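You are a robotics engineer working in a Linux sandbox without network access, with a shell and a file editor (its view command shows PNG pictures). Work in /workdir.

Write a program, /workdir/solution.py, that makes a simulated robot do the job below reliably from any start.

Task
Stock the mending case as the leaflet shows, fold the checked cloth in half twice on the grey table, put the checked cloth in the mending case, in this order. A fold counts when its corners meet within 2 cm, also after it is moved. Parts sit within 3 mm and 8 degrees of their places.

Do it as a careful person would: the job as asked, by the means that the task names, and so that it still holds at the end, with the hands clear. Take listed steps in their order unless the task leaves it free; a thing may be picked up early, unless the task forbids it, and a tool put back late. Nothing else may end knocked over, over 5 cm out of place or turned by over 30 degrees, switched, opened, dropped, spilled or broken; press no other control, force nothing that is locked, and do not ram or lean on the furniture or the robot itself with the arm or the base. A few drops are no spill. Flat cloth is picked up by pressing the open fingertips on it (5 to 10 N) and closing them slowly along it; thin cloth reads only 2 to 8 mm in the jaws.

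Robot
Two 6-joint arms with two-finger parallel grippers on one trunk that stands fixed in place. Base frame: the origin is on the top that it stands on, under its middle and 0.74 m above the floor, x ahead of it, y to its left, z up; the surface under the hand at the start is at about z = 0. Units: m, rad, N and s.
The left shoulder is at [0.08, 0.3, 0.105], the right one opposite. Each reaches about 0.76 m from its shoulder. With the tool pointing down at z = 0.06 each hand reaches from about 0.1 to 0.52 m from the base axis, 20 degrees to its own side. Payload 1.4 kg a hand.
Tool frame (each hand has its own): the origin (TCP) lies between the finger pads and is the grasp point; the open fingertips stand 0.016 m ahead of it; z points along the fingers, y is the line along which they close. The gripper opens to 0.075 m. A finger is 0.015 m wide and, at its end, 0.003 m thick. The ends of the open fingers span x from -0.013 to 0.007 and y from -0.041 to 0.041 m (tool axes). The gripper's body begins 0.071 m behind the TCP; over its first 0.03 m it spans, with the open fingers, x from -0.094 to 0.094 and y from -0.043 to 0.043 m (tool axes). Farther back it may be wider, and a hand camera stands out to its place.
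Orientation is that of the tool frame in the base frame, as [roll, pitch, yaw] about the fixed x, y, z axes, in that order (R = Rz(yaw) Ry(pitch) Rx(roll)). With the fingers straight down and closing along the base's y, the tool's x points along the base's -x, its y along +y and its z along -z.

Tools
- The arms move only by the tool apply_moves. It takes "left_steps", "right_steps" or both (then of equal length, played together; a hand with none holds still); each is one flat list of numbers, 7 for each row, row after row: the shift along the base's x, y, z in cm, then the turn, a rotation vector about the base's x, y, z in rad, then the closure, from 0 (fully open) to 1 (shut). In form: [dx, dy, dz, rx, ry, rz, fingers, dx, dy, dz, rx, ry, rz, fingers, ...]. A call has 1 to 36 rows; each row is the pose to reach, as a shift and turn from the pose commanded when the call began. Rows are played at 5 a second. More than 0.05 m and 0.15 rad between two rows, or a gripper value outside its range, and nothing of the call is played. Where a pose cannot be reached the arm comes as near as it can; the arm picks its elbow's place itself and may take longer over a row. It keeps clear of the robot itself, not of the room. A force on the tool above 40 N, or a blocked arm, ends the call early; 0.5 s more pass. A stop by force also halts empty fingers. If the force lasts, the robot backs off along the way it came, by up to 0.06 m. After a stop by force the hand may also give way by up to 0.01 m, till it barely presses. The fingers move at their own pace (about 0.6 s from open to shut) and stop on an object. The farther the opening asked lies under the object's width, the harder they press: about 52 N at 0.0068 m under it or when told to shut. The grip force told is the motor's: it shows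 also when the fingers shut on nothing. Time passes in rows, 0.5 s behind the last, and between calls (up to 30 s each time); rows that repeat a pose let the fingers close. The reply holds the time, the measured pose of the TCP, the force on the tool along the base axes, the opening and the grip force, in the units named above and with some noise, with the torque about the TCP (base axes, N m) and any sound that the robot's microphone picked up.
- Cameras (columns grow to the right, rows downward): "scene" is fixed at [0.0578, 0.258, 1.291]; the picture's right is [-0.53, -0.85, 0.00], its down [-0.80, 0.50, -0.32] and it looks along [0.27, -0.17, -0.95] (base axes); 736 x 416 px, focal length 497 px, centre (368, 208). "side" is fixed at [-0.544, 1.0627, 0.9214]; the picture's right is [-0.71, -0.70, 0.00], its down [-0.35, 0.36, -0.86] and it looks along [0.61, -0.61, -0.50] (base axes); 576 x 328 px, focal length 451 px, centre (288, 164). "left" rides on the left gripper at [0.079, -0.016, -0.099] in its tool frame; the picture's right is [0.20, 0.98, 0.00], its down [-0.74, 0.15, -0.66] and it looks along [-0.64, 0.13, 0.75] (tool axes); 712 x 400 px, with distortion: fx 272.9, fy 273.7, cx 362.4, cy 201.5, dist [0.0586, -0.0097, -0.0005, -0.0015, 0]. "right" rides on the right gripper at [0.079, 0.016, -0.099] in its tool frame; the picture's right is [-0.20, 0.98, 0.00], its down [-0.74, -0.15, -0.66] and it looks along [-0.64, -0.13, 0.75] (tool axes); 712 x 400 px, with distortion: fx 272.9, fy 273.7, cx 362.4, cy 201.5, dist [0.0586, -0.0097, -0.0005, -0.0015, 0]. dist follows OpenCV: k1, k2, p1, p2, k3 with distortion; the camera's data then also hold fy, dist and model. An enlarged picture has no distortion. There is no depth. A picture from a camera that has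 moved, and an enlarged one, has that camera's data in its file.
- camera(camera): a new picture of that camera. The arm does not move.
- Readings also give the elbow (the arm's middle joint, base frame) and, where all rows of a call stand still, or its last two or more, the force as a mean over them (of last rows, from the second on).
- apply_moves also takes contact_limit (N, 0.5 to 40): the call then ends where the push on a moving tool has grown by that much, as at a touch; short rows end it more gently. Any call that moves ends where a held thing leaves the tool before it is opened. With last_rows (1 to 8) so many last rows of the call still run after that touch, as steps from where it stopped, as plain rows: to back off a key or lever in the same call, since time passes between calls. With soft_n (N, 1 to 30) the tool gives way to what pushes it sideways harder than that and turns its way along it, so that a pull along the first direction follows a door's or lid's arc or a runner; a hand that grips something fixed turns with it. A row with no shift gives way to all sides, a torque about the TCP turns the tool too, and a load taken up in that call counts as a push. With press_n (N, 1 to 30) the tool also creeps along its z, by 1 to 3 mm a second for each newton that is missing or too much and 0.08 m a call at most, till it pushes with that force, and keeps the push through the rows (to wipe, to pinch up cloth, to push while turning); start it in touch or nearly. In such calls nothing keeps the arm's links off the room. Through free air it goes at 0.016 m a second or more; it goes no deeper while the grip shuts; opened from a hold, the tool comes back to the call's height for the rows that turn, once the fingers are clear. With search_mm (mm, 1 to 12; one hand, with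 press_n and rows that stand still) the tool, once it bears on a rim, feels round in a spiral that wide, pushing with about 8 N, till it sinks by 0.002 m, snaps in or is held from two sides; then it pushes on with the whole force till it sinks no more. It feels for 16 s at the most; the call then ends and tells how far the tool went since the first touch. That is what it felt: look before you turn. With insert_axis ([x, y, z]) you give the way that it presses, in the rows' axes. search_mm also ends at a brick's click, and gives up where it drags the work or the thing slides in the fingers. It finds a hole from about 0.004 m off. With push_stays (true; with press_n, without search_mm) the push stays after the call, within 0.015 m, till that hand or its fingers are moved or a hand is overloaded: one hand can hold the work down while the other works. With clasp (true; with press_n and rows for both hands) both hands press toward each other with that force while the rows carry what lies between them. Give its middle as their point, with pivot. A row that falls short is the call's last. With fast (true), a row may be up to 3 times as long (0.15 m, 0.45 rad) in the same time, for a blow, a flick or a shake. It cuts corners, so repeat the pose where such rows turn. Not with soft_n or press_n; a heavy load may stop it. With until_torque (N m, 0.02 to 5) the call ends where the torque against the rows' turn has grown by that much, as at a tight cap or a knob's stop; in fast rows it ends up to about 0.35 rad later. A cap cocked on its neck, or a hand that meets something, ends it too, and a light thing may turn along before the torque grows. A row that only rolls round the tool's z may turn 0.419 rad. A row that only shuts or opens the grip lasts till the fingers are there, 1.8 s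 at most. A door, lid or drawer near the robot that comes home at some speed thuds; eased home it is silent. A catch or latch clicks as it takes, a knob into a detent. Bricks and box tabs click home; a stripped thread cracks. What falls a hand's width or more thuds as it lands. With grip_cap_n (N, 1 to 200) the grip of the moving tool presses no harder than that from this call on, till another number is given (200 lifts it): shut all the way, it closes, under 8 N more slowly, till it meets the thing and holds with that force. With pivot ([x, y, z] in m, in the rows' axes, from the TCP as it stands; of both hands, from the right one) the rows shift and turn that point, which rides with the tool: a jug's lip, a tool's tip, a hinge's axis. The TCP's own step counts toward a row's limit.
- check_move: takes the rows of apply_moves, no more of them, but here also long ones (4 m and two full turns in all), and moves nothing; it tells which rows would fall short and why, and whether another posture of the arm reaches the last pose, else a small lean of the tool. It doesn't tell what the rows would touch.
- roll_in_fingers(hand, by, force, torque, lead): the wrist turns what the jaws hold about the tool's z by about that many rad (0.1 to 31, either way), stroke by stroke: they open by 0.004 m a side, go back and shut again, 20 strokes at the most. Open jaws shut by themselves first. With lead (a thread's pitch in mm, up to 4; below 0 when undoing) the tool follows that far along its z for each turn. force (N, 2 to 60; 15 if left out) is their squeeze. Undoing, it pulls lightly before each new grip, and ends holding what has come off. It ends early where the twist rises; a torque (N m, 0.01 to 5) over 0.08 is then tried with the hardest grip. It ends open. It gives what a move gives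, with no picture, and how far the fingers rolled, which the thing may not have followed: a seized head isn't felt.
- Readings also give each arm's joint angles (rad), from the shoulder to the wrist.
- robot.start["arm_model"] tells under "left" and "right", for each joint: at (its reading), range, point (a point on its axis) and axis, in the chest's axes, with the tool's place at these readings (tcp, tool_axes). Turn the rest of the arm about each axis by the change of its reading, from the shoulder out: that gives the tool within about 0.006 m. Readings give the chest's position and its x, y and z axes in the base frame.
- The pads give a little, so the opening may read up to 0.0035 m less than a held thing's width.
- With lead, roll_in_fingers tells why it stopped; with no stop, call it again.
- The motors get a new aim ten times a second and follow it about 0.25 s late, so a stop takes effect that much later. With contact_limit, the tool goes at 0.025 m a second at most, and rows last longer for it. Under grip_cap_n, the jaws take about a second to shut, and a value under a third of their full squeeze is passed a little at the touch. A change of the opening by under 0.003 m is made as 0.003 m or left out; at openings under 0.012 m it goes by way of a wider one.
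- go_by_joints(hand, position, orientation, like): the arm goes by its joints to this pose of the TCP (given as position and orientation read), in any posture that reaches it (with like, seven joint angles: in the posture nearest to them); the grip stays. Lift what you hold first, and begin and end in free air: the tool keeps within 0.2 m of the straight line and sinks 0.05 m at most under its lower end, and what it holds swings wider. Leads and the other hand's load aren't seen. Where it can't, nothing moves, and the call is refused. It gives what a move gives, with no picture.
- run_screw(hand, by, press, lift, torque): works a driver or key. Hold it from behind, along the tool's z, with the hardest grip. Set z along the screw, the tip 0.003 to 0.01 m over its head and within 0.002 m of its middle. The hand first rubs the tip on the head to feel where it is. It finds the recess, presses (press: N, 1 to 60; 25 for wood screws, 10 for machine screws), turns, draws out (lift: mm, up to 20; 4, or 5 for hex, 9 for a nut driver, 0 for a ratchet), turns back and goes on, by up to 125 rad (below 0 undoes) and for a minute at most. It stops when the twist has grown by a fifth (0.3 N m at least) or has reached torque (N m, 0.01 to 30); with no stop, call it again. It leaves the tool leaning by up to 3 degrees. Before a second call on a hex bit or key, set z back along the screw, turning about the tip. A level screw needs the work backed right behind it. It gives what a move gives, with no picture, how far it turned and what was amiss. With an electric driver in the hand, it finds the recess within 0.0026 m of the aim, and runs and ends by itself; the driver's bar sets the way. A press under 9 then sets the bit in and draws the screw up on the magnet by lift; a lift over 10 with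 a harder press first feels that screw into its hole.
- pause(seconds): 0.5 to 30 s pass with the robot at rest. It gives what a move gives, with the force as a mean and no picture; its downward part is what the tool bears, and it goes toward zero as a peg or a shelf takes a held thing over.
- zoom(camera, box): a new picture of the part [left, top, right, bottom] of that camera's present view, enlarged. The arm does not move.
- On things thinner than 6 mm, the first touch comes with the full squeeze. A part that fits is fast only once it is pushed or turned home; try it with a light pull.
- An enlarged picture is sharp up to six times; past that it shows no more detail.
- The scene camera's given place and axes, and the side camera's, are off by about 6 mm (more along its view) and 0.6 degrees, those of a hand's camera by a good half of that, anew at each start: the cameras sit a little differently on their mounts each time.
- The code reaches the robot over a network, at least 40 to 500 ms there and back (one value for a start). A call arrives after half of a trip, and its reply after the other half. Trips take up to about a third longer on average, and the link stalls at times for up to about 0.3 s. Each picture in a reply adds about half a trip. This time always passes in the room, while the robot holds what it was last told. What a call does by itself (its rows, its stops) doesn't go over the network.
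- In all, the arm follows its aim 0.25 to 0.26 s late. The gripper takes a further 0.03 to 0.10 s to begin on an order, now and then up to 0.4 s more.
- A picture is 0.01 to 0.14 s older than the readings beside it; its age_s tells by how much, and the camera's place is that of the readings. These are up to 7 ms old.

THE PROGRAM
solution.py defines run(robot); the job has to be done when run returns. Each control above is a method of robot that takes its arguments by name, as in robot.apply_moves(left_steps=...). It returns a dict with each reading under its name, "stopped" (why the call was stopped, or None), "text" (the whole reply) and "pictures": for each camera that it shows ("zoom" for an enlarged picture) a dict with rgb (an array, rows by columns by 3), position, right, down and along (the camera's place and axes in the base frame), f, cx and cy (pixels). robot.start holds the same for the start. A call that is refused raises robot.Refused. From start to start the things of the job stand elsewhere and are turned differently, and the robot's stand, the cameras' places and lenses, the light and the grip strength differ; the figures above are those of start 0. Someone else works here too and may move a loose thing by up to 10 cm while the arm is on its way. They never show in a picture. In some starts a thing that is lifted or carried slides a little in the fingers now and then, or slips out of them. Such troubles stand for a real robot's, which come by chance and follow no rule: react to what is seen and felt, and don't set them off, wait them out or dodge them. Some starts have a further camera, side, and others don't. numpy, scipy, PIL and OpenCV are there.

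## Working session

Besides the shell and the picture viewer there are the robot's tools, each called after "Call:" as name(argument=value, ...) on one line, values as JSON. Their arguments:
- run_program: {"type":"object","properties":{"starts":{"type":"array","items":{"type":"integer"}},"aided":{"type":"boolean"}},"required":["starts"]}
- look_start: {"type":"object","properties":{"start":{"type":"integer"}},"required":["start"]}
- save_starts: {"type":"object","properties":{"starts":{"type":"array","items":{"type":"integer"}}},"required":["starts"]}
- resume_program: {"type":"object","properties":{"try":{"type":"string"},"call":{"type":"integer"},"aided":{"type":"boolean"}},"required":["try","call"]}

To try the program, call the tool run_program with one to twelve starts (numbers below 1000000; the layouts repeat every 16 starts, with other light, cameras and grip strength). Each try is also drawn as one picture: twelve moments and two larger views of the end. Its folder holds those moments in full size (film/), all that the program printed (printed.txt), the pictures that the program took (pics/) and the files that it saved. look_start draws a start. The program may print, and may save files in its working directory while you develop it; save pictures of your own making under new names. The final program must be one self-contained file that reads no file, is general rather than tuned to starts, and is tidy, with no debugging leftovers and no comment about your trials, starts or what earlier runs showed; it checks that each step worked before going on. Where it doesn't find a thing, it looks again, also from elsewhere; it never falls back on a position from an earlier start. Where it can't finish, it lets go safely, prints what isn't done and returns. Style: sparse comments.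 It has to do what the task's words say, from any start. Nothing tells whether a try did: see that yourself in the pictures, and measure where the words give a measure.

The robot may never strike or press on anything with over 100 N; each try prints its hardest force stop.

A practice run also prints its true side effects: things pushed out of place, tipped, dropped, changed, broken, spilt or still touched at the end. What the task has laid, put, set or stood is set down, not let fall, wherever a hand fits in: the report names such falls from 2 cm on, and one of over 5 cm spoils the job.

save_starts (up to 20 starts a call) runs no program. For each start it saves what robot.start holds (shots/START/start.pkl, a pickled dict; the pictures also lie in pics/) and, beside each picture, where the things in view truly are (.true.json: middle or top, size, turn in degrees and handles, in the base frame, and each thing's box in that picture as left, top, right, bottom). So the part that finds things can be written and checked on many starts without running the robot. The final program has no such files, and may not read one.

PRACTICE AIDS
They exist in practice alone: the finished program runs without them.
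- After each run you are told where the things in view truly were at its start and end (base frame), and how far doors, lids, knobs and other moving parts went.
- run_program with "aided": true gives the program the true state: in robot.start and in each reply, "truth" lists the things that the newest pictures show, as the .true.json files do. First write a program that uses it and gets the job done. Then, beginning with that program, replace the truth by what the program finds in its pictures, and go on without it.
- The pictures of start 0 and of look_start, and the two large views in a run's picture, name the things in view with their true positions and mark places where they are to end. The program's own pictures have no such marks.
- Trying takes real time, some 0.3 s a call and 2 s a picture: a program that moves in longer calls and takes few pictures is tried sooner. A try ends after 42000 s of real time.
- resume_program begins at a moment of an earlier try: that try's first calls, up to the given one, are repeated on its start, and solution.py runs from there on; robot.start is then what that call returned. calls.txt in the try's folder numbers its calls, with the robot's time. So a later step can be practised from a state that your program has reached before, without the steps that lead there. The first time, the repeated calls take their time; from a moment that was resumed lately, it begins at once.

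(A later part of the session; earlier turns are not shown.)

Call:
run_program(starts=[45,93,141,157,173,189,2,109], aided=true)

```text
start 45: the program ran to its end; ended at 366 s after 235 calls; force stops 0; side effects: none; picture: runs/105_start45/film.png
truly, at the start (base frame, m): cotton spool middle [0.056, -0.473, 0.017], turned -27.0 degrees; cotton spool middle [0.288, -0.62, 0.017], turned 107.0 degrees; cotton spool middle [0.468, -0.498, 0.017], turned 150.0 degrees; cotton spool middle [0.14, -0.47, 0.017], turned 128.0 degrees; cotton spool middle [0.198, -0.545, 0.017], turned -156.0 degrees; pin pot middle [0.396, -0.567, 0.013], turned 113.0 degrees; thimble middle [0.585, -0.343, 0.011], turned 150.0 degrees; needle tube middle [0.487, -0.581, 0.031], turned -117.0 degrees; tape measure middle [0.256, -0.475, 0.008], turned 70.0 degrees; checked cloth middle [0.334, 0.066, 0.001], its own corners [[0.168, 0.244, 0.002], [0.159, -0.089, 0.001], [0.491, -0.105, 0.001], [0.5, 0.229, 0.001]], 100% lying open; grey table top [0.298, -0.07, 0.0], turned -90.0 degrees; mending case top [0.391, -0.292, 0.005], turned -90.0 degrees; mending kit leaflet middle [0.613, 0.055, 0.143], turned -87.0 degrees
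truly, at the end (base frame, m): cotton spool middle [0.056, -0.473, 0.017], turned -27.0 degrees; cotton spool middle [0.288, -0.62, 0.017], turned 107.0 degrees; cotton spool middle [0.468, -0.498, 0.017], turned 150.0 degrees; pin pot middle [0.396, -0.567, 0.013], turned 113.0 degrees; thimble middle [0.585, -0.343, 0.011], turned 150.0 degrees; needle tube middle [0.487, -0.581, 0.031], turned -117.0 degrees; tape measure middle [0.256, -0.475, 0.008], turned 70.0 degrees; checked cloth middle [0.397, -0.026, 0.004], its own corners [[0.308, 0.041, 0.011], [0.325, 0.052, 0.001], [0.326, 0.054, 0.002], [0.316, 0.049, 0.014]], 27% lying open; grey table top [0.298, -0.07, 0.0], turned -90.0 degrees; mending case top [0.391, -0.292, 0.005], turned -90.0 degrees; mending case middle [0.348, -0.292, 0.017], turned -90.0 degrees; mending kit leaflet middle [0.613, 0.055, 0.143], turned -87.0 degrees

start 93: the program ran to its end; ended at 356 s after 235 calls; force stops 0; side effects: none; picture: runs/105_start93/film.png
truly, at the start (base frame, m): cotton spool middle [0.056, -0.473, 0.017], turned -27.0 degrees; cotton spool middle [0.288, -0.62, 0.017], turned 107.0 degrees; cotton spool middle [0.468, -0.498, 0.017], turned 150.0 degrees; cotton spool middle [0.14, -0.47, 0.017], turned 128.0 degrees; cotton spool middle [0.198, -0.545, 0.017], turned -156.0 degrees; pin pot middle [0.396, -0.567, 0.013], turned 113.0 degrees; thimble middle [0.585, -0.343, 0.011], turned 150.0 degrees; needle tube middle [0.487, -0.581, 0.031], turned -117.0 degrees; tape measure middle [0.256, -0.475, 0.008], turned 70.0 degrees; checked cloth middle [0.334, 0.066, 0.001], its own corners [[0.168, 0.244, 0.002], [0.159, -0.089, 0.001], [0.491, -0.105, 0.001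], [0.5, 0.229, 0.001]], 100% lying open; grey table top [0.298, -0.07, 0.0], turned -90.0 degrees; mending case top [0.391, -0.292, 0.005], turned -90.0 degrees; mending kit leaflet middle [0.613, 0.055, 0.143], turned -87.0 degrees
truly, at the end (base frame, m): cotton spool middle [0.056, -0.473, 0.017], turned -27.0 degrees; cotton spool middle [0.288, -0.62, 0.017], turned 107.0 degrees; cotton spool middle [0.468, -0.498, 0.017], turned 150.0 degrees; cotton spool middle [0.14, -0.47, 0.017], turned 128.0 degrees; cotton spool middle [0.198, -0.545, 0.017], turned -156.0 degrees; pin pot middle [0.396, -0.567, 0.013], turned 113.0 degrees; thimble middle [0.585, -0.343, 0.011], turned 150.0 degrees; needle tube middle [0.487, -0.581, 0.031], turned -117.0 degrees; tape measure middle [0.256, -0.475, 0.008], turned 70.0 degrees; checked cloth middle [0.411, -0.015, 0.004], its own corners [[0.332, 0.054, 0.018], [0.335, 0.053, 0.001], [0.333, 0.061, 0.002], [0.333, 0.05, 0.013]], 28% lying open; grey table top [0.298, -0.07, 0.0], turned -90.0 degrees; mending case top [0.391, -0.292, 0.005], turned -90.0 degrees; mending case middle [0.348, -0.292, 0.017], turned -90.0 degrees; mending kit leaflet middle [0.613, 0.055, 0.143], turned -87.0 degrees

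start 141: the program ran to its end; ended at 360 s after 218 calls; force stops 0; side effects: none; picture: runs/105_start141/film.png
truly, at the start (base frame, m): cotton spool middle [0.056, -0.473, 0.017], turned -27.0 degrees; cotton spool middle [0.288, -0.62, 0.017], turned 107.0 degrees; cotton spool middle [0.468, -0.498, 0.017], turned 150.0 degrees; cotton spool middle [0.14, -0.47, 0.017], turned 128.0 degrees; cotton spool middle [0.198, -0.545, 0.017], turned -156.0 degrees; pin pot middle [0.396, -0.567, 0.013], turned 113.0 degrees; thimble middle [0.585, -0.343, 0.011], turned 150.0 degrees; needle tube middle [0.487, -0.581, 0.031], turned -117.0 degrees; tape measure middle [0.256, -0.475, 0.008], turned 70.0 degrees; checked cloth middle [0.334, 0.066, 0.001], its own corners [[0.168, 0.244, 0.002], [0.159, -0.089, 0.001], [0.491, -0.105, 0.001], [0.5, 0.229, 0.001]], 100% lying open; grey table top [0.298, -0.07, 0.0], turned -90.0 degrees; mending case top [0.391, -0.292, 0.005], turned -90.0 degrees; mending kit leaflet middle [0.613, 0.055, 0.143], turned -87.0 degrees; mending case middle [0.348, -0.292, 0.017], turned -90.0 degrees
truly, at the end (base frame, m): cotton spool middle [0.056, -0.473, 0.017], turned -27.0 degrees; cotton spool middle [0.288, -0.62, 0.017], turned 107.0 degrees; cotton spool middle [0.468, -0.498, 0.017], turned 150.0 degrees; cotton spool middle [0.14, -0.47, 0.017], turned 128.0 degrees; cotton spool middle [0.198, -0.545, 0.017], turned -156.0 degrees; pin pot middle [0.396, -0.567, 0.013], turned 113.0 degrees; thimble middle [0.585, -0.343, 0.011], turned 150.0 degrees; needle tube middle [0.487, -0.581, 0.031], turned -117.0 degrees; tape measure middle [0.256, -0.475, 0.008], turned 70.0 degrees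; checked cloth middle [0.417, -0.029, 0.004], its own corners [[0.334, 0.043, 0.012], [0.342, 0.046, 0.001], [0.335, 0.05, 0.002], [0.331, 0.049, 0.008]], 28% lying open; grey table top [0.298, -0.07, 0.0], turned -90.0 degrees; mending case top [0.391, -0.292, 0.005], turned -90.0 degrees; mending case middle [0.348, -0.292, 0.017], turned -90.0 degrees; mending kit leaflet middle [0.613, 0.055, 0.143], turned -87.0 degrees

start 157: the program ran to its end; ended at 369 s after 227 calls; force stops 0; side effects: none; picture: runs/105_start157/film.png
truly, at the start (base frame, m): cotton spool middle [0.056, -0.473, 0.017], turned -27.0 degrees; cotton spool middle [0.288, -0.62, 0.017], turned 107.0 degrees; cotton spool middle [0.468, -0.498, 0.017], turned 150.0 degrees; cotton spool middle [0.14, -0.47, 0.017], turned 128.0 degrees; cotton spool middle [0.198, -0.545, 0.017], turned -156.0 degrees; pin pot middle [0.396, -0.567, 0.013], turned 113.0 degrees; thimble middle [0.585, -0.343, 0.011], turned 150.0 degrees; needle tube middle [0.487, -0.581, 0.031], turned -117.0 degrees; tape measure middle [0.256, -0.475, 0.008], turned 70.0 degrees; checked cloth middle [0.334, 0.066, 0.001], its own corners [[0.168, 0.244, 0.002], [0.159, -0.089, 0.001], [0.491, -0.105, 0.001], [0.5, 0.229, 0.001]], 100% lying open; grey table top [0.298, -0.07, 0.0], turned -90.0 degrees; mending case top [0.391, -0.292, 0.005], turned -90.0 degrees; mending kit leaflet middle [0.613, 0.055, 0.143], turned -87.0 degrees; mending case middle [0.348, -0.292, 0.017], turned -90.0 degrees
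truly, at the end (base frame, m): cotton spool middle [0.288, -0.62, 0.017], turned 107.0 degrees; cotton spool middle [0.468, -0.498, 0.017], turned 150.0 degrees; cotton spool middle [0.14, -0.47, 0.017], turned 128.0 degrees; cotton spool middle [0.198, -0.545, 0.017], turned -156.0 degrees; pin pot middle [0.396, -0.567, 0.013], turned 113.0 degrees; thimble middle [0.585, -0.343, 0.011], turned 150.0 degrees; needle tube middle [0.487, -0.581, 0.031], turned -117.0 degrees; tape measure middle [0.256, -0.475, 0.008], turned 70.0 degrees; checked cloth middle [0.388, -0.291, 0.01], its own corners [[0.289, -0.242, 0.016], [0.313, -0.216, 0.006], [0.311, -0.209, 0.007], [0.309, -0.203, 0.015]], 29% lying open; grey table top [0.298, -0.07, 0.0], turned -90.0 degrees; mending case top [0.391, -0.292, 0.005], turned -90.0 degrees

start 173: the program ran to its end; ended at 471 s after 246 calls; force stops 0; side effects: none; picture: runs/105_start173/film.png
truly, at the start (base frame, m): cotton spool middle [0.056, -0.473, 0.017], turned -27.0 degrees; cotton spool middle [0.288, -0.62, 0.017], turned 107.0 degrees; cotton spool middle [0.468, -0.498, 0.017], turned 150.0 degrees; cotton spool middle [0.14, -0.47, 0.017], turned 128.0 degrees; cotton spool middle [0.198, -0.545, 0.017], turned -156.0 degrees; pin pot middle [0.396, -0.567, 0.013], turned 113.0 degrees; thimble middle [0.585, -0.343, 0.011], turned 150.0 degrees; needle tube middle [0.487, -0.581, 0.031], turned -117.0 degrees; tape measure middle [0.256, -0.475, 0.008], turned 70.0 degrees; checked cloth middle [0.334, 0.066, 0.001], its own corners [[0.168, 0.244, 0.002], [0.159, -0.089, 0.001], [0.491, -0.105, 0.001], [0.5, 0.229, 0.001]], 100% lying open; grey table top [0.298, -0.07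, 0.0], turned -90.0 degrees; mending case top [0.391, -0.292, 0.005], turned -90.0 degrees; mending kit leaflet middle [0.613, 0.055, 0.143], turned -87.0 degrees; mending case middle [0.348, -0.292, 0.017], turned -90.0 degrees
truly, at the end (base frame, m): cotton spool middle [0.056, -0.473, 0.017], turned -27.0 degrees; cotton spool middle [0.288, -0.62, 0.017], turned 107.0 degrees; cotton spool middle [0.468, -0.498, 0.017], turned 150.0 degrees; cotton spool middle [0.14, -0.47, 0.017], turned 128.0 degrees; cotton spool middle [0.198, -0.545, 0.017], turned -156.0 degrees; pin pot middle [0.396, -0.567, 0.013], turned 113.0 degrees; thimble middle [0.585, -0.343, 0.011], turned 150.0 degrees; needle tube middle [0.487, -0.581, 0.031], turned -117.0 degrees; tape measure middle [0.256, -0.475, 0.008], turned 70.0 degrees; checked cloth middle [0.393, -0.026, 0.004], its own corners [[0.312, 0.043, 0.013], [0.317, 0.045, 0.001], [0.314, 0.053, 0.002], [0.308, 0.049, 0.011]], 28% lying open; grey table top [0.298, -0.07, 0.0], turned -90.0 degrees; mending case top [0.391, -0.292, 0.005], turned -90.0 degrees; mending case middle [0.348, -0.292, 0.017], turned -90.0 degrees; mending kit leaflet middle [0.613, 0.055, 0.143], turned -87.0 degrees

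start 189: the program ran to its end; ended at 333 s after 203 calls; force stops 0; side effects: none; picture: runs/105_start189/film.png
truly, at the start (base frame, m): cotton spool middle [0.056, -0.473, 0.017], turned -27.0 degrees; cotton spool middle [0.288, -0.62, 0.017], turned 107.0 degrees; cotton spool middle [0.468, -0.498, 0.017], turned 150.0 degrees; cotton spool middle [0.14, -0.47, 0.017], turned 128.0 degrees; cotton spool middle [0.198, -0.545, 0.017], turned -156.0 degrees; pin pot middle [0.396, -0.567, 0.013], turned 113.0 degrees; thimble middle [0.585, -0.343, 0.011], turned 150.0 degrees; needle tube middle [0.487, -0.581, 0.031], turned -117.0 degrees; tape measure middle [0.256, -0.475, 0.008], turned 70.0 degrees; checked cloth middle [0.334, 0.066, 0.001], its own corners [[0.168, 0.244, 0.002], [0.159, -0.089, 0.001], [0.491, -0.105, 0.001], [0.5, 0.229, 0.001]], 100% lying open; grey table top [0.298, -0.07, 0.0], turned -90.0 degrees; mending case top [0.391, -0.292, 0.005], turned -90.0 degrees; mending kit leaflet middle [0.613, 0.055, 0.143], turned -87.0 degrees; mending case middle [0.348, -0.292, 0.017], turned -90.0 degrees
truly, at the end (base frame, m): cotton spool middle [0.056, -0.473, 0.017], turned -27.0 degrees; cotton spool middle [0.288, -0.62, 0.017], turned 107.0 degrees; cotton spool middle [0.468, -0.498, 0.017], turned 150.0 degrees; cotton spool middle [0.14, -0.47, 0.017], turned 128.0 degrees; cotton spool middle [0.198, -0.545, 0.017], turned -156.0 degrees; pin pot middle [0.396, -0.567, 0.013], turned 113.0 degrees; thimble middle [0.585, -0.343, 0.011], turned 150.0 degrees; needle tube middle [0.487, -0.581, 0.031], turned -117.0 degrees; tape measure middle [0.256, -0.475, 0.008], turned 70.0 degrees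; checked cloth middle [0.407, -0.299, 0.01], its own corners [[0.338, -0.206, 0.012], [0.347, -0.211, 0.006], [0.348, -0.209, 0.008], [0.358, -0.201, 0.017]], 27% lying open; grey table top [0.298, -0.07, 0.0], turned -90.0 degrees; mending case top [0.391, -0.292, 0.005], turned -90.0 degrees; mending kit leaflet middle [0.613, 0.055, 0.143], turned -87.0 degrees

start 2: the program ran to its end; ended at 300 s after 196 calls; force stops 0; side effects: none; picture: runs/105_start2/film.png
truly, at the start (base frame, m): cotton spool middle [0.306, -0.59, 0.017], turned 42.0 degrees; cotton spool middle [0.118, -0.582, 0.017], turned -128.0 degrees; cotton spool middle [0.396, -0.587, 0.017], turned -150.0 degrees; cotton spool middle [-0.015, -0.398, 0.017], turned 23.0 degrees; cotton spool middle [0.114, -0.524, 0.017], turned 66.0 degrees; pin pot middle [0.403, -0.642, 0.013], turned 72.0 degrees; thimble middle [0.24, -0.616, 0.011], turned 137.0 degrees; needle tube middle [0.537, -0.478, 0.031], turned -17.0 degrees; tape measure middle [0.127, -0.659, 0.008], turned 171.0 degrees; checked cloth middle [0.277, -0.04, 0.001], its own corners [[0.059, 0.07, 0.002], [0.166, -0.246, 0.001], [0.483, -0.146, 0.001], [0.377, 0.17, 0.001]], 100% lying open; grey table top [0.298, -0.17, 0.0], turned -90.0 degrees; mending case top [0.391, -0.392, 0.005], turned -90.0 degrees; mending case middle [0.348, -0.392, 0.017], turned -90.0 degrees; mending kit leaflet middle [0.613, -0.023, 0.143], turned -88.0 degrees
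truly, at the end (base frame, m): cotton spool middle [0.306, -0.59, 0.017], turned 42.0 degrees; cotton spool middle [0.118, -0.582, 0.017], turned -128.0 degrees; cotton spool middle [0.396, -0.587, 0.017], turned -150.0 degrees; cotton spool middle [-0.015, -0.398, 0.017], turned 23.0 degrees; cotton spool middle [0.114, -0.524, 0.017], turned 66.0 degrees; pin pot middle [0.403, -0.642, 0.013], turned 72.0 degrees; thimble middle [0.24, -0.616, 0.011], turned 137.0 degrees; needle tube middle [0.537, -0.478, 0.031], turned -17.0 degrees; tape measure middle [0.127, -0.659, 0.008], turned 171.0 degrees; checked cloth middle [0.391, -0.401, 0.011], its own corners [[0.311, -0.317, 0.021], [0.313, -0.327, 0.006], [0.315, -0.325, 0.007], [0.307, -0.33, 0.015]], 26% lying open; grey table top [0.298, -0.17, 0.0], turned -90.0 degrees; mending case top [0.391, -0.392, 0.005], turned -90.0 degrees; mending case middle [0.348, -0.392, 0.017], turned -90.0 degrees

start 109: the program ran to its end; ended at 286 s after 191 calls; force stops 0; side effects: none; picture: runs/105_start109/film.png
truly, at the start (base frame, m): cotton spool middle [0.056, -0.473, 0.017], turned -27.0 degrees; cotton spool middle [0.288, -0.62, 0.017], turned 107.0 degrees; cotton spool middle [0.468, -0.498, 0.017], turned 150.0 degrees; cotton spool middle [0.14, -0.47, 0.017], turned 128.0 degrees; cotton spool middle [0.198, -0.545, 0.017], turned -156.0 degrees; pin pot middle [0.396, -0.567, 0.013], turned 113.0 degrees; thimble middle [0.585, -0.343, 0.011], turned 150.0 degrees; needle tube middle [0.487, -0.581, 0.031], turned -117.0 degrees; tape measure middle [0.256, -0.475, 0.008], turned 70.0 degrees; checked cloth middle [0.334, 0.066, 0.001], its own corners [[0.168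, 0.244, 0.002], [0.159, -0.089, 0.001], [0.491, -0.105, 0.001], [0.5, 0.229, 0.001]], 100% lying open; grey table top [0.298, -0.07, 0.0], turned -90.0 degrees; mending case top [0.391, -0.292, 0.005], turned -90.0 degrees; mending kit leaflet middle [0.613, 0.055, 0.143], turned -87.0 degrees
truly, at the end (base frame, m): cotton spool middle [0.056, -0.473, 0.017], turned -27.0 degrees; cotton spool middle [0.288, -0.62, 0.017], turned 107.0 degrees; cotton spool middle [0.468, -0.498, 0.017], turned 150.0 degrees; cotton spool middle [0.14, -0.47, 0.017], turned 128.0 degrees; cotton spool middle [0.198, -0.545, 0.017], turned -156.0 degrees; pin pot middle [0.396, -0.567, 0.013], turned 113.0 degrees; thimble middle [0.585, -0.343, 0.011], turned 150.0 degrees; needle tube middle [0.487, -0.581, 0.031], turned -117.0 degrees; tape measure middle [0.256, -0.475, 0.008], turned 70.0 degrees; checked cloth middle [0.392, -0.006, 0.004], its own corners [[0.3, 0.061, 0.007], [0.308, 0.059, 0.001], [0.309, 0.066, 0.001], [0.305, 0.072, 0.004]], 28% lying open; grey table top [0.298, -0.07, 0.0], turned -90.0 degrees; mending case top [0.391, -0.292, 0.005], turned -90.0 degrees; mending case middle [0.348, -0.292, 0.017], turned -90.0 degrees; mending kit leaflet middle [0.613, 0.055, 0.143], turned -87.0 degrees
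```

```bash
cd /workdir && python3 p2.py 105; ./ls2 105; grep TIGHT runs/10[45]*/log.txt | sed -E 's/runs.//; s/.log.txt:[0-9]+ [0-9]+s//' | awk '{k=$1$4$5$6$7; if(!(k in s)){s[k]=1; print}}' | cut -c1-150 | head -30
```

```text
105/109|lag 13 3y -2 I 38 ins 21 sp 121|take 37 z 12, 29|2.5 2.2|r0:9,-1,4 r3:2,-0,-12      2.2|2: -7,  1,  1 3:-14, -2,  4 0: -6, -7,  7
105/141|lag  9 3y -4 I 36 ins 22 sp 115|take 24 z 12, 28|2.9 2.5|r0:20,-7,1 r3:7,-1,-11     2.5|2: -4, -7,  1 3: -2,-11,  8 0: -1, -6, 11
105/157|lag 15 3y -4 I 36 ins 20 sp 121|take 32 z  2, 14|2.6 3.2|r0:21,-5,6 r3:15,-3,-3     3.2|2: -7, -2,  2 3:-17, -3,  5 0:-15,  5,  9
105/173|lag 10 3y -5 I 36 ins 24 sp 107|take 26 z 14, 18|2.9 2.9|r0:19,-5,-5 r3:19,-5,-10   2.9|2: -7, -4,  2 3: -2, -9, 11 0:  3, -4, 13
105/189|lag 12 3y -1 I 36 ins 21 sp 120|take 25 z  2,  3|2.2 1.9|r0:14,-2,11 r3:16,-2,10    1.9|2: -2, -1,  2 3:-17,  8, 10 0:-16, -1,  8
105/2  |lag 15 3y -5 I 30 ins 24 sp 120|take 28 z  7, 15|3.1 2.8|r0:23,2,5 r3:21,0,-4       2.8|2: -7,  2,  1 3:  2, -3, 11 0:-25,  7,  7
105/45 |lag 13 3y -5 I 38 ins 20 sp  94|take 29 z 11,  9|3.0 2.9|r0:5,-2,5 r3:11,-3,5       2.9|2: -3,  0,  2 3:  3, -9, 13 0: 11,-16, 10
105/93 |lag 13 3y -4 I 34 ins 25 sp 110|take 24 z 12, 11|2.9 2.3|r0:16,-2,-5 r3:16,-1,2     2.3|2: -7, -2,  2 3:  5, -1, 14 0:  1, -3, 17
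105/109 g2.7/2.5 M17 M16 g2.5/2.2 M14 M14 shuM13 CRASH Stopped('stopped in row 6 (right hand): the held thing left the tool; the commanded pose is now the measured one') [('run', 2176), ('stow', 2057), ('pinch_fold', 2048), ('carry', 1194), ('play',
105/141 g2.2/2.7 M13 M13 g2.9/2.5 M13 M13 shuM13 g0.0 lifM13 M13 shuM13 CRASH Stopped('stopped in row 5 (right hand): the held thing left the tool; the commanded pose is now the measured one') [('run', 2176), ('stow', 2057), ('pinch_fold', 2048), ('carry', 1194), ('play',
105/157 g2.1/2.6 M13 M14 g2.6/3.2 M17 M17 shuM16 g0.0 lifM17 M17 shuM15 g0.0 lifM15 M15 shuM34 g1.8 lifM36 laiM43 g1.8 M43
105/173 g2.9/2.5 M12 M11 g2.9/2.9 M14 M14 shuM15 g0.0 lifM15 M15 shuM15 g0.0 lifM15 M15 shuM14 g0.0 lifM14 M14 shuM15 g0.0 lifM15 M15 CRASH Trouble('the fingers did not catch the folded cloth') [('run', 2176), ('stow', 2061)]
105/189 g2.7/2.2 M12 M12 g2.2/1.9 M20 M21 shuM18 g1.6 lifM19 laiM21 g1.6 M21
105/2 g2.2/2.5 M15 M15 g3.1/2.8 M29 M21 shuM20 g4.5 lifM21 laiM20 g4.5 M18
105/45 g2.6/2.6 M14 M14 g3.0/2.9 M22 M22 shuM23 g0.0 lifM23 M23 shuM23 g0.0 lifM23 M23 shuM23 g0.0 lifM23 M23 CRASH Trouble('the fingers did not catch the folded cloth') [('run', 2176), ('stow', 2061)]
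105/93 g2.7/2.5 M14 M14 g2.9/2.3 M17 M17 shuM17 g0.0 lifM17 M17 shuM17 g0.0 lifM17 M17 shuM17 g0.6 lifM17 M17 CRASH Trouble('the fingers did not catch the folded cloth') [('run', 2176), ('stow', 2061)]
104_start0  TIGHT r ['fold', 'make', 'take_up', 'pinch'] 10 [ 0.5  -0.01  0.03] own 185 range 0.35
104_start0  TIGHT r ['make', 'take_up', 'pinch', 'squeeze'] 10 [ 0.51 -0.01  0.03] own 171 range 0.23
104_start0  TIGHT r ['make', 'stroke_open', 'stroke', 'pin_and_open'] 10 [ 0.28 -0.04  0.07] own 153 range 0.76
104_start0  TIGHT r ['<module>', 'run', 'stow', 'carry'] 11 [ 0.45 -0.21  0.02] own 136 range 0.36
104_start109  TIGHT r ['stand_aside', 'go_to_any', 'travel', 'follow'] -36 [ 0.15 -0.71  0.28] own 155 range 0.22
104_start109  TIGHT r ['<module>', 'run', 'stow', 'carry'] 11 [ 0.38 -0.36  0.02] own 120 range 0.43
104_start125  TIGHT r ['stand_aside', 'go_to_any', 'travel', 'follow'] -27 [ 0.16 -0.7   0.28] own 155 range 0.22
104_start125  TIGHT r ['fold', 'make', 'take_up', 'pinch'] 6 [ 0.43 -0.14  0.04] own 211 range 0.59
104_start125  TIGHT r ['make', 'take_up', 'pinch', 'squeeze'] 7 [ 0.42 -0.14  0.04] own 210 range 0.57
104_start125  TIGHT r ['make', 'take_up', 'pinch', 'carry'] 11 [ 0.42 -0.14  0.05] own 211 range 0.6
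104_start125  TIGHT r ['<module>', 'run', 'stow', 'carry'] 11 [ 0.39 -0.35  0.02] own 120 range 0.44
104_start13  TIGHT r ['stand_aside', 'go_to_any', 'travel', 'follow'] -29 [ 0.15 -0.72  0.29] own 153 range 0.22
104_start13  TIGHT r ['<module>', 'run', 'stow', 'carry'] 11 [ 0.39 -0.37  0.02] own 121 range 0.44
104_start141  TIGHT r ['stand_aside', 'go_to_any', 'travel', 'follow'] -29 [ 0.13 -0.72  0.29] own 153 range 0.22
104_start141  TIGHT l ['make', 'take_up', 'pinch', 'squeeze'] 4 [0.55 0.19 0.16] own 196 range 0.38
104_start141  TIGHT l ['make', 'take_up', 'pinch', 'carry'] 7 [0.54 0.19 0.16] own 191 range 0.28
104_start141  TIGHT r ['<module>', 'run', 'stow', 'carry'] 11 [ 0.38 -0.38  0.02] own 121 range 0.44
104_start157  TIGHT r ['stand_aside', 'go_to_any', 'travel', 'follow'] -29 [ 0.12 -0.71  0.29] own 153 range 0.21
104_start157  TIGHT l ['make', 'take_up', 'pinch', 'squeeze'] 2 [0.54 0.2  0.16] own 196 range 0.37
104_start157  TIGHT l ['make', 'take_up', 'pinch', 'carry'] 5 [0.54 0.2  0.16] own 191 range 0.28
104_start157  TIGHT r ['fold', 'make', 'take_up', 'pinch'] 11 [ 0.43 -0.15  0.04] own 209 range 0.5
104_start157  TIGHT r ['<module>', 'run', 'stow', 'carry'] 11 [ 0.37 -0.36  0.02] own 121 range 0.44
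104_start6  TIGHT r ['fold', 'make', 'take_up', 'pinch'] 8 [ 0.5  -0.02  0.03] own 193 range 0.37
104_start6  TIGHT r ['make', 'take_up', 'pinch', 'squeeze'] 8 [ 0.5  -0.02  0.03] own 179 range 0.26
104_start6  TIGHT l ['run', 'fold', 'arrange', 'slide'] 5 [0.62 0.22 0.17] own 188 range 0.12
104_start6  TIGHT r ['pinch', 'settle', 'quiver', 'follow'] 7 [ 0.45 -0.04  0.05] own 217 range 0.44
104_start6  TIGHT r ['make', 'take_up', 'pinch', 'carry'] -7 [ 0.42 -0.06  0.02] own 218 range 0.58
104_start6  TIGHT r ['make', 'stroke_open', 'stroke', 'pin_and_open'] 10 [ 0.27 -0.06  0.07] own 141 range 0.8
104_start6  TIGHT r ['<module>', 'run', 'stow', 'carry'] 11 [ 0.43 -0.22  0.02] own 136 range 0.39
104_start93  TIGHT r ['stand_aside', 'go_to_any', 'travel', 'follow'] -31 [ 0.14 -0.7   0.29] own 154 range 0.22
```

```bash
cd /workdir; python3 wv.py "105_start1[78]*" 3 620 "who=='pinch_fold' and k<3" 1
```

```text
6
```

View /workdir/v/a.png

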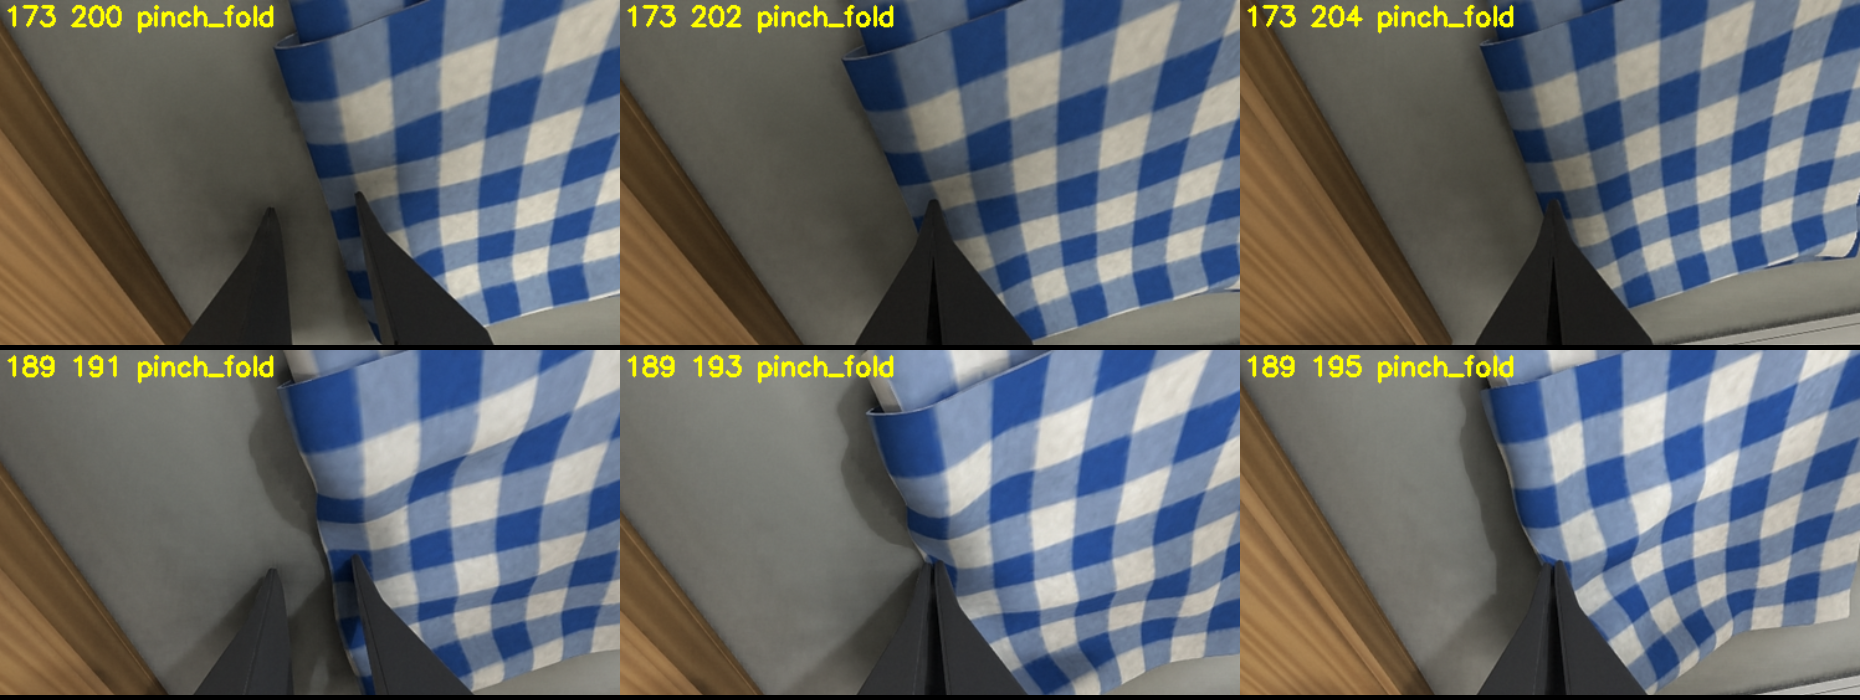

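```bash
cd /workdir && cat rb.py; cat x/c17.py; cat > x/c17.py <<'E'

def run(robot):
  try:
    f,rig=resume(robot); T.update(now=1,room=1,look=1); T.update(VAR.get(round(rig.scene.focal,2),{}))
    f.stow(); f.survey()
  except Exception as e: dev('CRASH',repr(e),[(x.name,x.lineno) for x in traceback.extract_tb(e.__traceback__)])
E
cat > mkvar.py <<'E'
"""mkvar.py 'dict by start' -> x/var.py keyed by scene focal"""
import sys,pickle
V=eval(sys.argv[1]); open('/workdir/x/var.py','w').write('VAR='+repr({round(pickle.load(open(f'/workdir/shots/{n}/start.pkl','rb'))['pictures']['scene']['f'],2):v for n,v in V.items()})+'\n')
E
cat > e.py <<'E'
from ed import *
f='7_cloth.py'
sub(f,"depth + min((opening - gap) / 2, T['lead'])","depth + T['lead'] * min((opening - gap) / .01, 1)")
sub(f,"opening = depth + .015","opening = depth + .011")
sub(f,"""        self.rig.carry({arm: [astride(arm, edge, depth - .005, .04)]})
""","""        with suppress(Stopped):
            self.rig.carry({arm: [shifted(arm.tool, height * Z) for height in (0, .035)]})
""")
E
python3 e.py
python3 mkvar.py "{173:dict(tries=((.032,.003),),force=14,lead=0.),93:dict(tries=((.032,.003),),force=14,lead=.012),109:dict(tries=((.032,.002),),force=8,lead=.008),141:dict(tries=((.047,.003),),force=12,lead=.006)}"; cat x/var.py; python3 rb.py "105_start173,105_start93,105_start109,105_start141" slid x/var.py x/c17.py
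```

```text
"""rb.py GLOB TAG main.py...: build with all matching states embedded; resume() picks by arm position"""
import sys,glob,subprocess,base64,zlib,re
fs=sorted(sum([glob.glob(f'runs/{g}/state_{sys.argv[2]}.pkl') for g in sys.argv[1].split(',')],[]))
open('x/_st.py','w').write('import base64,zlib\nSTATES=[zlib.decompress(base64.b64decode(s)) for s in '+repr([base64.b64encode(zlib.compress(open(f,'rb').read())) for f in fs])+']\n')
for f in fs:
    d=f.rsplit('/',1)[0]; tag=f.split('state_')[1][:-4]; log=open(d+'/log.txt').read()
    off=int(open(d+'/calls.txt').read().strip().split('\n')[-1].split()[0])-int(re.findall(r'^(\d+) \d+s',log,re.M)[-1])
    print(f"{d[5:]}:{tag}:{int(re.findall(r'(\d+) \d+s +STATE '+tag+chr(10),log)[-1])+off}",end=' ',flush=True)
subprocess.run(['python3','build.py','x/_st.py']+sys.argv[3:])

def run(robot):
  try:
    f,rig=resume(robot); k=int(round((f.tray[1,3]+.392)/.05)); T.update(VAR[k%len(VAR)]); dev('VAR',VAR[k%len(VAR)]); f.stow(); f.survey()
  except Exception as e: dev('CRASH',repr(e),[(x.name,x.lineno) for x in traceback.extract_tb(e.__traceback__)])
VAR={419.5: {'tries': ((0.032, 0.003),), 'force': 14, 'lead': 0.0}, 532.2: {'tries': ((0.032, 0.003),), 'force': 14, 'lead': 0.012}, 553.2: {'tries': ((0.032, 0.002),), 'force': 8, 'lead': 0.008}, 536.8: {'tries': ((0.047, 0.003),), 'force': 12, 'lead': 0.006}}
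105_start109:slid:180 105_start141:slid:194 105_start173:slid:192 105_start93:slid:194 2164 lines
```

Call:
resume_program(try="105_start173", call=192, aided=true)

```text
start 173: the program ran to its end; ended at 413 s after 21 calls; force stops 0; side effects: none; picture: runs/106_start173/film.png
truly, at the start (base frame, m): cotton spool middle [0.056, -0.473, 0.017], turned -27.0 degrees; cotton spool middle [0.288, -0.62, 0.017], turned 107.0 degrees; cotton spool middle [0.468, -0.498, 0.017], turned 150.0 degrees; cotton spool middle [0.14, -0.47, 0.017], turned 128.0 degrees; cotton spool middle [0.198, -0.545, 0.017], turned -156.0 degrees; pin pot middle [0.396, -0.567, 0.013], turned 113.0 degrees; thimble middle [0.585, -0.343, 0.011], turned 150.0 degrees; needle tube middle [0.487, -0.581, 0.031], turned -117.0 degrees; tape measure middle [0.256, -0.475, 0.008], turned 70.0 degrees; checked cloth middle [0.334, 0.066, 0.001], its own corners [[0.168, 0.244, 0.002], [0.159, -0.089, 0.001], [0.491, -0.105, 0.001], [0.5, 0.229, 0.001]], 100% lying open; grey table top [0.298, -0.07, 0.0], turned -90.0 degrees; mending case top [0.391, -0.292, 0.005], turned -90.0 degrees; mending kit leaflet middle [0.613, 0.055, 0.143], turned -87.0 degrees; mending case middle [0.348, -0.292, 0.017], turned -90.0 degrees
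truly, at the end (base frame, m): cotton spool middle [0.056, -0.473, 0.017], turned -27.0 degrees; cotton spool middle [0.288, -0.62, 0.017], turned 107.0 degrees; cotton spool middle [0.468, -0.498, 0.017], turned 150.0 degrees; cotton spool middle [0.14, -0.47, 0.017], turned 128.0 degrees; cotton spool middle [0.198, -0.545, 0.017], turned -156.0 degrees; pin pot middle [0.396, -0.567, 0.013], turned 113.0 degrees; thimble middle [0.585, -0.343, 0.011], turned 150.0 degrees; needle tube middle [0.487, -0.581, 0.031], turned -117.0 degrees; tape measure middle [0.256, -0.475, 0.008], turned 70.0 degrees; checked cloth middle [0.398, -0.287, 0.009], its own corners [[0.318, -0.219, 0.018], [0.331, -0.199, 0.006], [0.328, -0.198, 0.007], [0.318, -0.212, 0.016]], 27% lying open; grey table top [0.298, -0.07, 0.0], turned -90.0 degrees; mending case top [0.391, -0.292, 0.005], turned -90.0 degrees
```

Call:
resume_program(try="105_start93", call=194, aided=true)

```text
start 93: the program ran to its end; ended at 330 s after 21 calls; force stops 0; side effects: none; picture: runs/107_start93/film.png
truly, at the start (base frame, m): cotton spool middle [0.056, -0.473, 0.017], turned -27.0 degrees; cotton spool middle [0.288, -0.62, 0.017], turned 107.0 degrees; cotton spool middle [0.468, -0.498, 0.017], turned 150.0 degrees; cotton spool middle [0.14, -0.47, 0.017], turned 128.0 degrees; cotton spool middle [0.198, -0.545, 0.017], turned -156.0 degrees; pin pot middle [0.396, -0.567, 0.013], turned 113.0 degrees; thimble middle [0.585, -0.343, 0.011], turned 150.0 degrees; needle tube middle [0.487, -0.581, 0.031], turned -117.0 degrees; tape measure middle [0.256, -0.475, 0.008], turned 70.0 degrees; checked cloth middle [0.334, 0.066, 0.001], its own corners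 [[0.168, 0.244, 0.002], [0.159, -0.089, 0.001], [0.491, -0.105, 0.001], [0.5, 0.229, 0.001]], 100% lying open; grey table top [0.298, -0.07, 0.0], turned -90.0 degrees; mending case top [0.391, -0.292, 0.005], turned -90.0 degrees; mending kit leaflet middle [0.613, 0.055, 0.143], turned -87.0 degrees
truly, at the end (base frame, m): cotton spool middle [0.288, -0.62, 0.017], turned 107.0 degrees; cotton spool middle [0.468, -0.498, 0.017], turned 150.0 degrees; cotton spool middle [0.14, -0.47, 0.017], turned 128.0 degrees; cotton spool middle [0.198, -0.545, 0.017], turned -156.0 degrees; pin pot middle [0.396, -0.567, 0.013], turned 113.0 degrees; thimble middle [0.585, -0.343, 0.011], turned 150.0 degrees; needle tube middle [0.487, -0.581, 0.031], turned -117.0 degrees; tape measure middle [0.256, -0.475, 0.008], turned 70.0 degrees; checked cloth middle [0.395, -0.294, 0.01], its own corners [[0.327, -0.22, 0.027], [0.324, -0.211, 0.006], [0.325, -0.21, 0.007], [0.329, -0.224, 0.02]], 27% lying open; grey table top [0.298, -0.07, 0.0], turned -90.0 degrees; mending case top [0.391, -0.292, 0.005], turned -90.0 degrees
```

Call:
resume_program(try="105_start109", call=180, aided=true)

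```text
start 109: the program ran to its end; ended at 303 s after 21 calls; force stops 0; side effects: none; picture: runs/108_start109/film.png
truly, at the start (base frame, m): cotton spool middle [0.056, -0.473, 0.017], turned -27.0 degrees; cotton spool middle [0.288, -0.62, 0.017], turned 107.0 degrees; cotton spool middle [0.468, -0.498, 0.017], turned 150.0 degrees; cotton spool middle [0.14, -0.47, 0.017], turned 128.0 degrees; cotton spool middle [0.198, -0.545, 0.017], turned -156.0 degrees; pin pot middle [0.396, -0.567, 0.013], turned 113.0 degrees; thimble middle [0.585, -0.343, 0.011], turned 150.0 degrees; needle tube middle [0.487, -0.581, 0.031], turned -117.0 degrees; tape measure middle [0.256, -0.475, 0.008], turned 70.0 degrees; checked cloth middle [0.334, 0.066, 0.001], its own corners [[0.168, 0.244, 0.002], [0.159, -0.089, 0.001], [0.491, -0.105, 0.001], [0.5, 0.229, 0.001]], 100% lying open; grey table top [0.298, -0.07, 0.0], turned -90.0 degrees; mending case top [0.391, -0.292, 0.005], turned -90.0 degrees; mending kit leaflet middle [0.613, 0.055, 0.143], turned -87.0 degrees
truly, at the end (base frame, m): cotton spool middle [0.056, -0.473, 0.017], turned -27.0 degrees; cotton spool middle [0.288, -0.62, 0.017], turned 107.0 degrees; cotton spool middle [0.468, -0.498, 0.017], turned 150.0 degrees; cotton spool middle [0.14, -0.47, 0.017], turned 128.0 degrees; cotton spool middle [0.198, -0.545, 0.017], turned -156.0 degrees; pin pot middle [0.396, -0.567, 0.013], turned 113.0 degrees; thimble middle [0.585, -0.343, 0.011], turned 150.0 degrees; needle tube middle [0.487, -0.581, 0.031], turned -117.0 degrees; tape measure middle [0.256, -0.475, 0.008], turned 70.0 degrees; checked cloth middle [0.394, -0.295, 0.009], its own corners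 [[0.296, -0.231, 0.012], [0.322, -0.216, 0.006], [0.322, -0.212, 0.007], [0.317, -0.206, 0.012]], 28% lying open; grey table top [0.298, -0.07, 0.0], turned -90.0 degrees; mending case top [0.391, -0.292, 0.005], turned -90.0 degrees
```

Call:
resume_program(try="105_start141", call=194, aided=true)

```text
start 141: the program ran to its end; ended at 352 s after 21 calls; force stops 0; side effects: none; picture: runs/109_start141/film.png
truly, at the start (base frame, m): cotton spool middle [0.056, -0.473, 0.017], turned -27.0 degrees; cotton spool middle [0.288, -0.62, 0.017], turned 107.0 degrees; cotton spool middle [0.468, -0.498, 0.017], turned 150.0 degrees; cotton spool middle [0.14, -0.47, 0.017], turned 128.0 degrees; cotton spool middle [0.198, -0.545, 0.017], turned -156.0 degrees; pin pot middle [0.396, -0.567, 0.013], turned 113.0 degrees; thimble middle [0.585, -0.343, 0.011], turned 150.0 degrees; needle tube middle [0.487, -0.581, 0.031], turned -117.0 degrees; tape measure middle [0.256, -0.475, 0.008], turned 70.0 degrees; checked cloth middle [0.334, 0.066, 0.001], its own corners [[0.168, 0.244, 0.002], [0.159, -0.089, 0.001], [0.491, -0.105, 0.001], [0.5, 0.229, 0.001]], 100% lying open; grey table top [0.298, -0.07, 0.0], turned -90.0 degrees; mending case top [0.391, -0.292, 0.005], turned -90.0 degrees; mending kit leaflet middle [0.613, 0.055, 0.143], turned -87.0 degrees; mending case middle [0.348, -0.292, 0.017], turned -90.0 degrees
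truly, at the end (base frame, m): cotton spool middle [0.056, -0.473, 0.017], turned -27.0 degrees; cotton spool middle [0.288, -0.62, 0.017], turned 107.0 degrees; cotton spool middle [0.468, -0.498, 0.017], turned 150.0 degrees; cotton spool middle [0.14, -0.47, 0.017], turned 128.0 degrees; cotton spool middle [0.198, -0.545, 0.017], turned -156.0 degrees; pin pot middle [0.396, -0.567, 0.013], turned 113.0 degrees; thimble middle [0.585, -0.343, 0.011], turned 150.0 degrees; needle tube middle [0.487, -0.581, 0.031], turned -117.0 degrees; tape measure middle [0.256, -0.475, 0.008], turned 70.0 degrees; checked cloth middle [0.391, -0.29, 0.009], its own corners [[0.307, -0.228, 0.018], [0.315, -0.209, 0.006], [0.309, -0.209, 0.006], [0.304, -0.221, 0.015]], 28% lying open; grey table top [0.298, -0.07, 0.0], turned -90.0 degrees; mending case top [0.391, -0.292, 0.005], turned -90.0 degrees
```

```bash
cd /workdir && ./ls2 "10[6-9]" v; python3 wv.py "10[6-9]_start*" 6 310 "who=='pinch_fold' and k<3" 1
```

```text
106/173 shu[3:-3,6,-1 2:5,16,-11 1:8,7,-12]M20 g5.8 lif[3:-3,7,-1 2:4,17,-11 1:7,8,-12]M20 lai[3:-1,8,-2 2:10,21,-11 1:13,20,-12]M26 g5.8 she[3:0,7,-2 2:10,21,-11 1:13,20,-12]M26
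107/93 shu[3:0,-4,-5 2:-2,10,-17 1:-1,2,-18]M19 g2.7 lif[3:0,-4,-5 2:-2,10,-17 1:0,2,-18]M19 lai[3:2,-5,-7 2:-2,10,-20 1:-3,9,-21]M23 g2.7 she[3:2,-4,-7 2:-2,10,-20 1:-3,9,-21]M23
108/109 shu[3:9,19,-1 2:14,12,-5 1:13,5,-5]M21 g3.2 lif[3:10,19,-1 2:15,13,-5 1:15,5,-5]M21 lai[3:21,25,0 2:26,19,-5 1:25,15,-6]M32 g3.2 she[3:21,25,0 2:26,19,-5 1:26,15,-6]M32
109/141 shu[3:-3,8,-2 2:1,13,-11 1:7,9,-11]M17 g3.9 lif[3:-3,7,-2 2:1,16,-11 1:8,12,-11]M19 lai[3:-2,7,-3 2:2,19,-12 1:9,19,-12]M24 g3.9 she[3:-3,7,-3 2:2,19,-12 1:8,19,-12]M23
pictures 6 views 5
pictures 6 views 5
pictures 6 views 5
pictures 6 views 5
12
```

View /workdir/v/a.png

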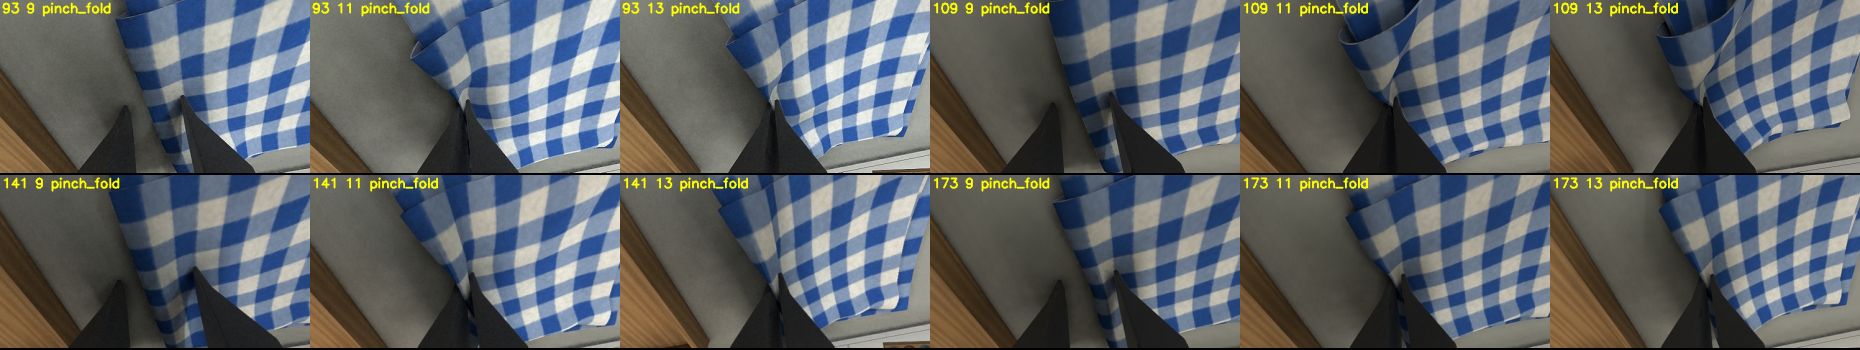

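```bash
cd /workdir; cat >> src/7_cloth.py <<'E'

    def spread(self, aside):
        """Pull the layers taut from the closed edge."""
        arm = self.rig.right
        edge = max(self.sheet.edges(), key=lambda each: each[0][:3, 0] @ self.tray[:3, 0])[0] @ pose([0, aside, TRAY_FLOOR])
        first, last, pin, force, step = T['spread']
        arm.set_opening(first)
        arm.travel(astride(arm, edge, pin + first, .05, first, step))
        arm.settle(astride(arm, edge, pin + first, .025, first, step))
        gaps = np.r_[[first] * 4, np.linspace(first, last, 9), last, last]
        heights = np.r_[.016, .008, np.full(12, .003), .015]
        forces = np.r_[0, 0, .4, .8, np.ones(9), 0, 0] * force
        arm.follow([arm.pressing(astride(arm, edge, pin + gap, height, gap, step), push)
                    for gap, height, push in zip(gaps, heights, forces)][:5], gaps[:5]); arm.look()
        arm.follow([arm.pressing(astride(arm, edge, pin + gap, height, gap, step), push)
                    for gap, height, push in zip(gaps, heights, forces)][5:], gaps[5:]); arm.look(); dev_cloth('spread')
        arm.withdraw()
E
sed -i 's/f.stow(); f.survey()$/f.stow(); f.survey(); f.spread(0); f.survey(); f.spread(.05); f.survey(); f.spread(-.04)/' x/c17.py
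python3 mkvar.py "{173:dict(tries=((.032,.003),),force=14,lead=0.,spread=(.03,.07,.008,5,.0005)),93:dict(tries=((.032,.003),),force=14,lead=.012,spread=(.03,.07,.008,5,.0005)),109:dict(tries=((.032,.003),),force=14,lead=.012,spread=(.03,.07,.008,5,.0005)),141:dict(tries=((.032,.003),),force=20,lead=.012,spread=(.01,.07,.008,5,.001))}"; python3 rb.py "105_start173,105_start93,105_start109,105_start141" slid x/var.py x/c17.py
```

```text
105_start109:slid:180 105_start141:slid:194 105_start173:slid:192 105_start93:slid:194 2181 lines
```

Call:
resume_program(try="105_start173", call=192, aided=true)

```text
start 173: the program ran to its end; ended at 483 s after 54 calls; force stops 0; side effects: none; picture: runs/110_start173/film.png
truly, at the start (base frame, m): cotton spool middle [0.056, -0.473, 0.017], turned -27.0 degrees; cotton spool middle [0.288, -0.62, 0.017], turned 107.0 degrees; cotton spool middle [0.468, -0.498, 0.017], turned 150.0 degrees; cotton spool middle [0.14, -0.47, 0.017], turned 128.0 degrees; cotton spool middle [0.198, -0.545, 0.017], turned -156.0 degrees; pin pot middle [0.396, -0.567, 0.013], turned 113.0 degrees; thimble middle [0.585, -0.343, 0.011], turned 150.0 degrees; needle tube middle [0.487, -0.581, 0.031], turned -117.0 degrees; tape measure middle [0.256, -0.475, 0.008], turned 70.0 degrees; checked cloth middle [0.334, 0.066, 0.001], its own corners [[0.168, 0.244, 0.002], [0.159, -0.089, 0.001], [0.491, -0.105, 0.001], [0.5, 0.229, 0.001]], 100% lying open; grey table top [0.298, -0.07, 0.0], turned -90.0 degrees; mending case top [0.391, -0.292, 0.005], turned -90.0 degrees; mending kit leaflet middle [0.613, 0.055, 0.143], turned -87.0 degrees; mending case middle [0.348, -0.292, 0.017], turned -90.0 degrees
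truly, at the end (base frame, m): cotton spool middle [0.056, -0.473, 0.017], turned -27.0 degrees; cotton spool middle [0.288, -0.62, 0.017], turned 107.0 degrees; cotton spool middle [0.468, -0.498, 0.017], turned 150.0 degrees; cotton spool middle [0.14, -0.47, 0.017], turned 128.0 degrees; cotton spool middle [0.198, -0.545, 0.017], turned -156.0 degrees; pin pot middle [0.396, -0.567, 0.013], turned 113.0 degrees; thimble middle [0.585, -0.343, 0.011], turned 150.0 degrees; needle tube middle [0.487, -0.581, 0.031], turned -117.0 degrees; tape measure middle [0.256, -0.475, 0.008], turned 70.0 degrees; checked cloth middle [0.399, -0.256, 0.011], its own corners [[0.313, -0.192, 0.014], [0.331, -0.182, 0.006], [0.327, -0.182, 0.006], [0.314, -0.183, 0.012]], 26% lying open; grey table top [0.298, -0.07, 0.0], turned -90.0 degrees; mending case top [0.391, -0.292, 0.005], turned -90.0 degrees; mending case middle [0.348, -0.292, 0.017], turned -90.0 degrees; mending kit leaflet middle [0.613, 0.055, 0.143], turned -87.0 degrees
```

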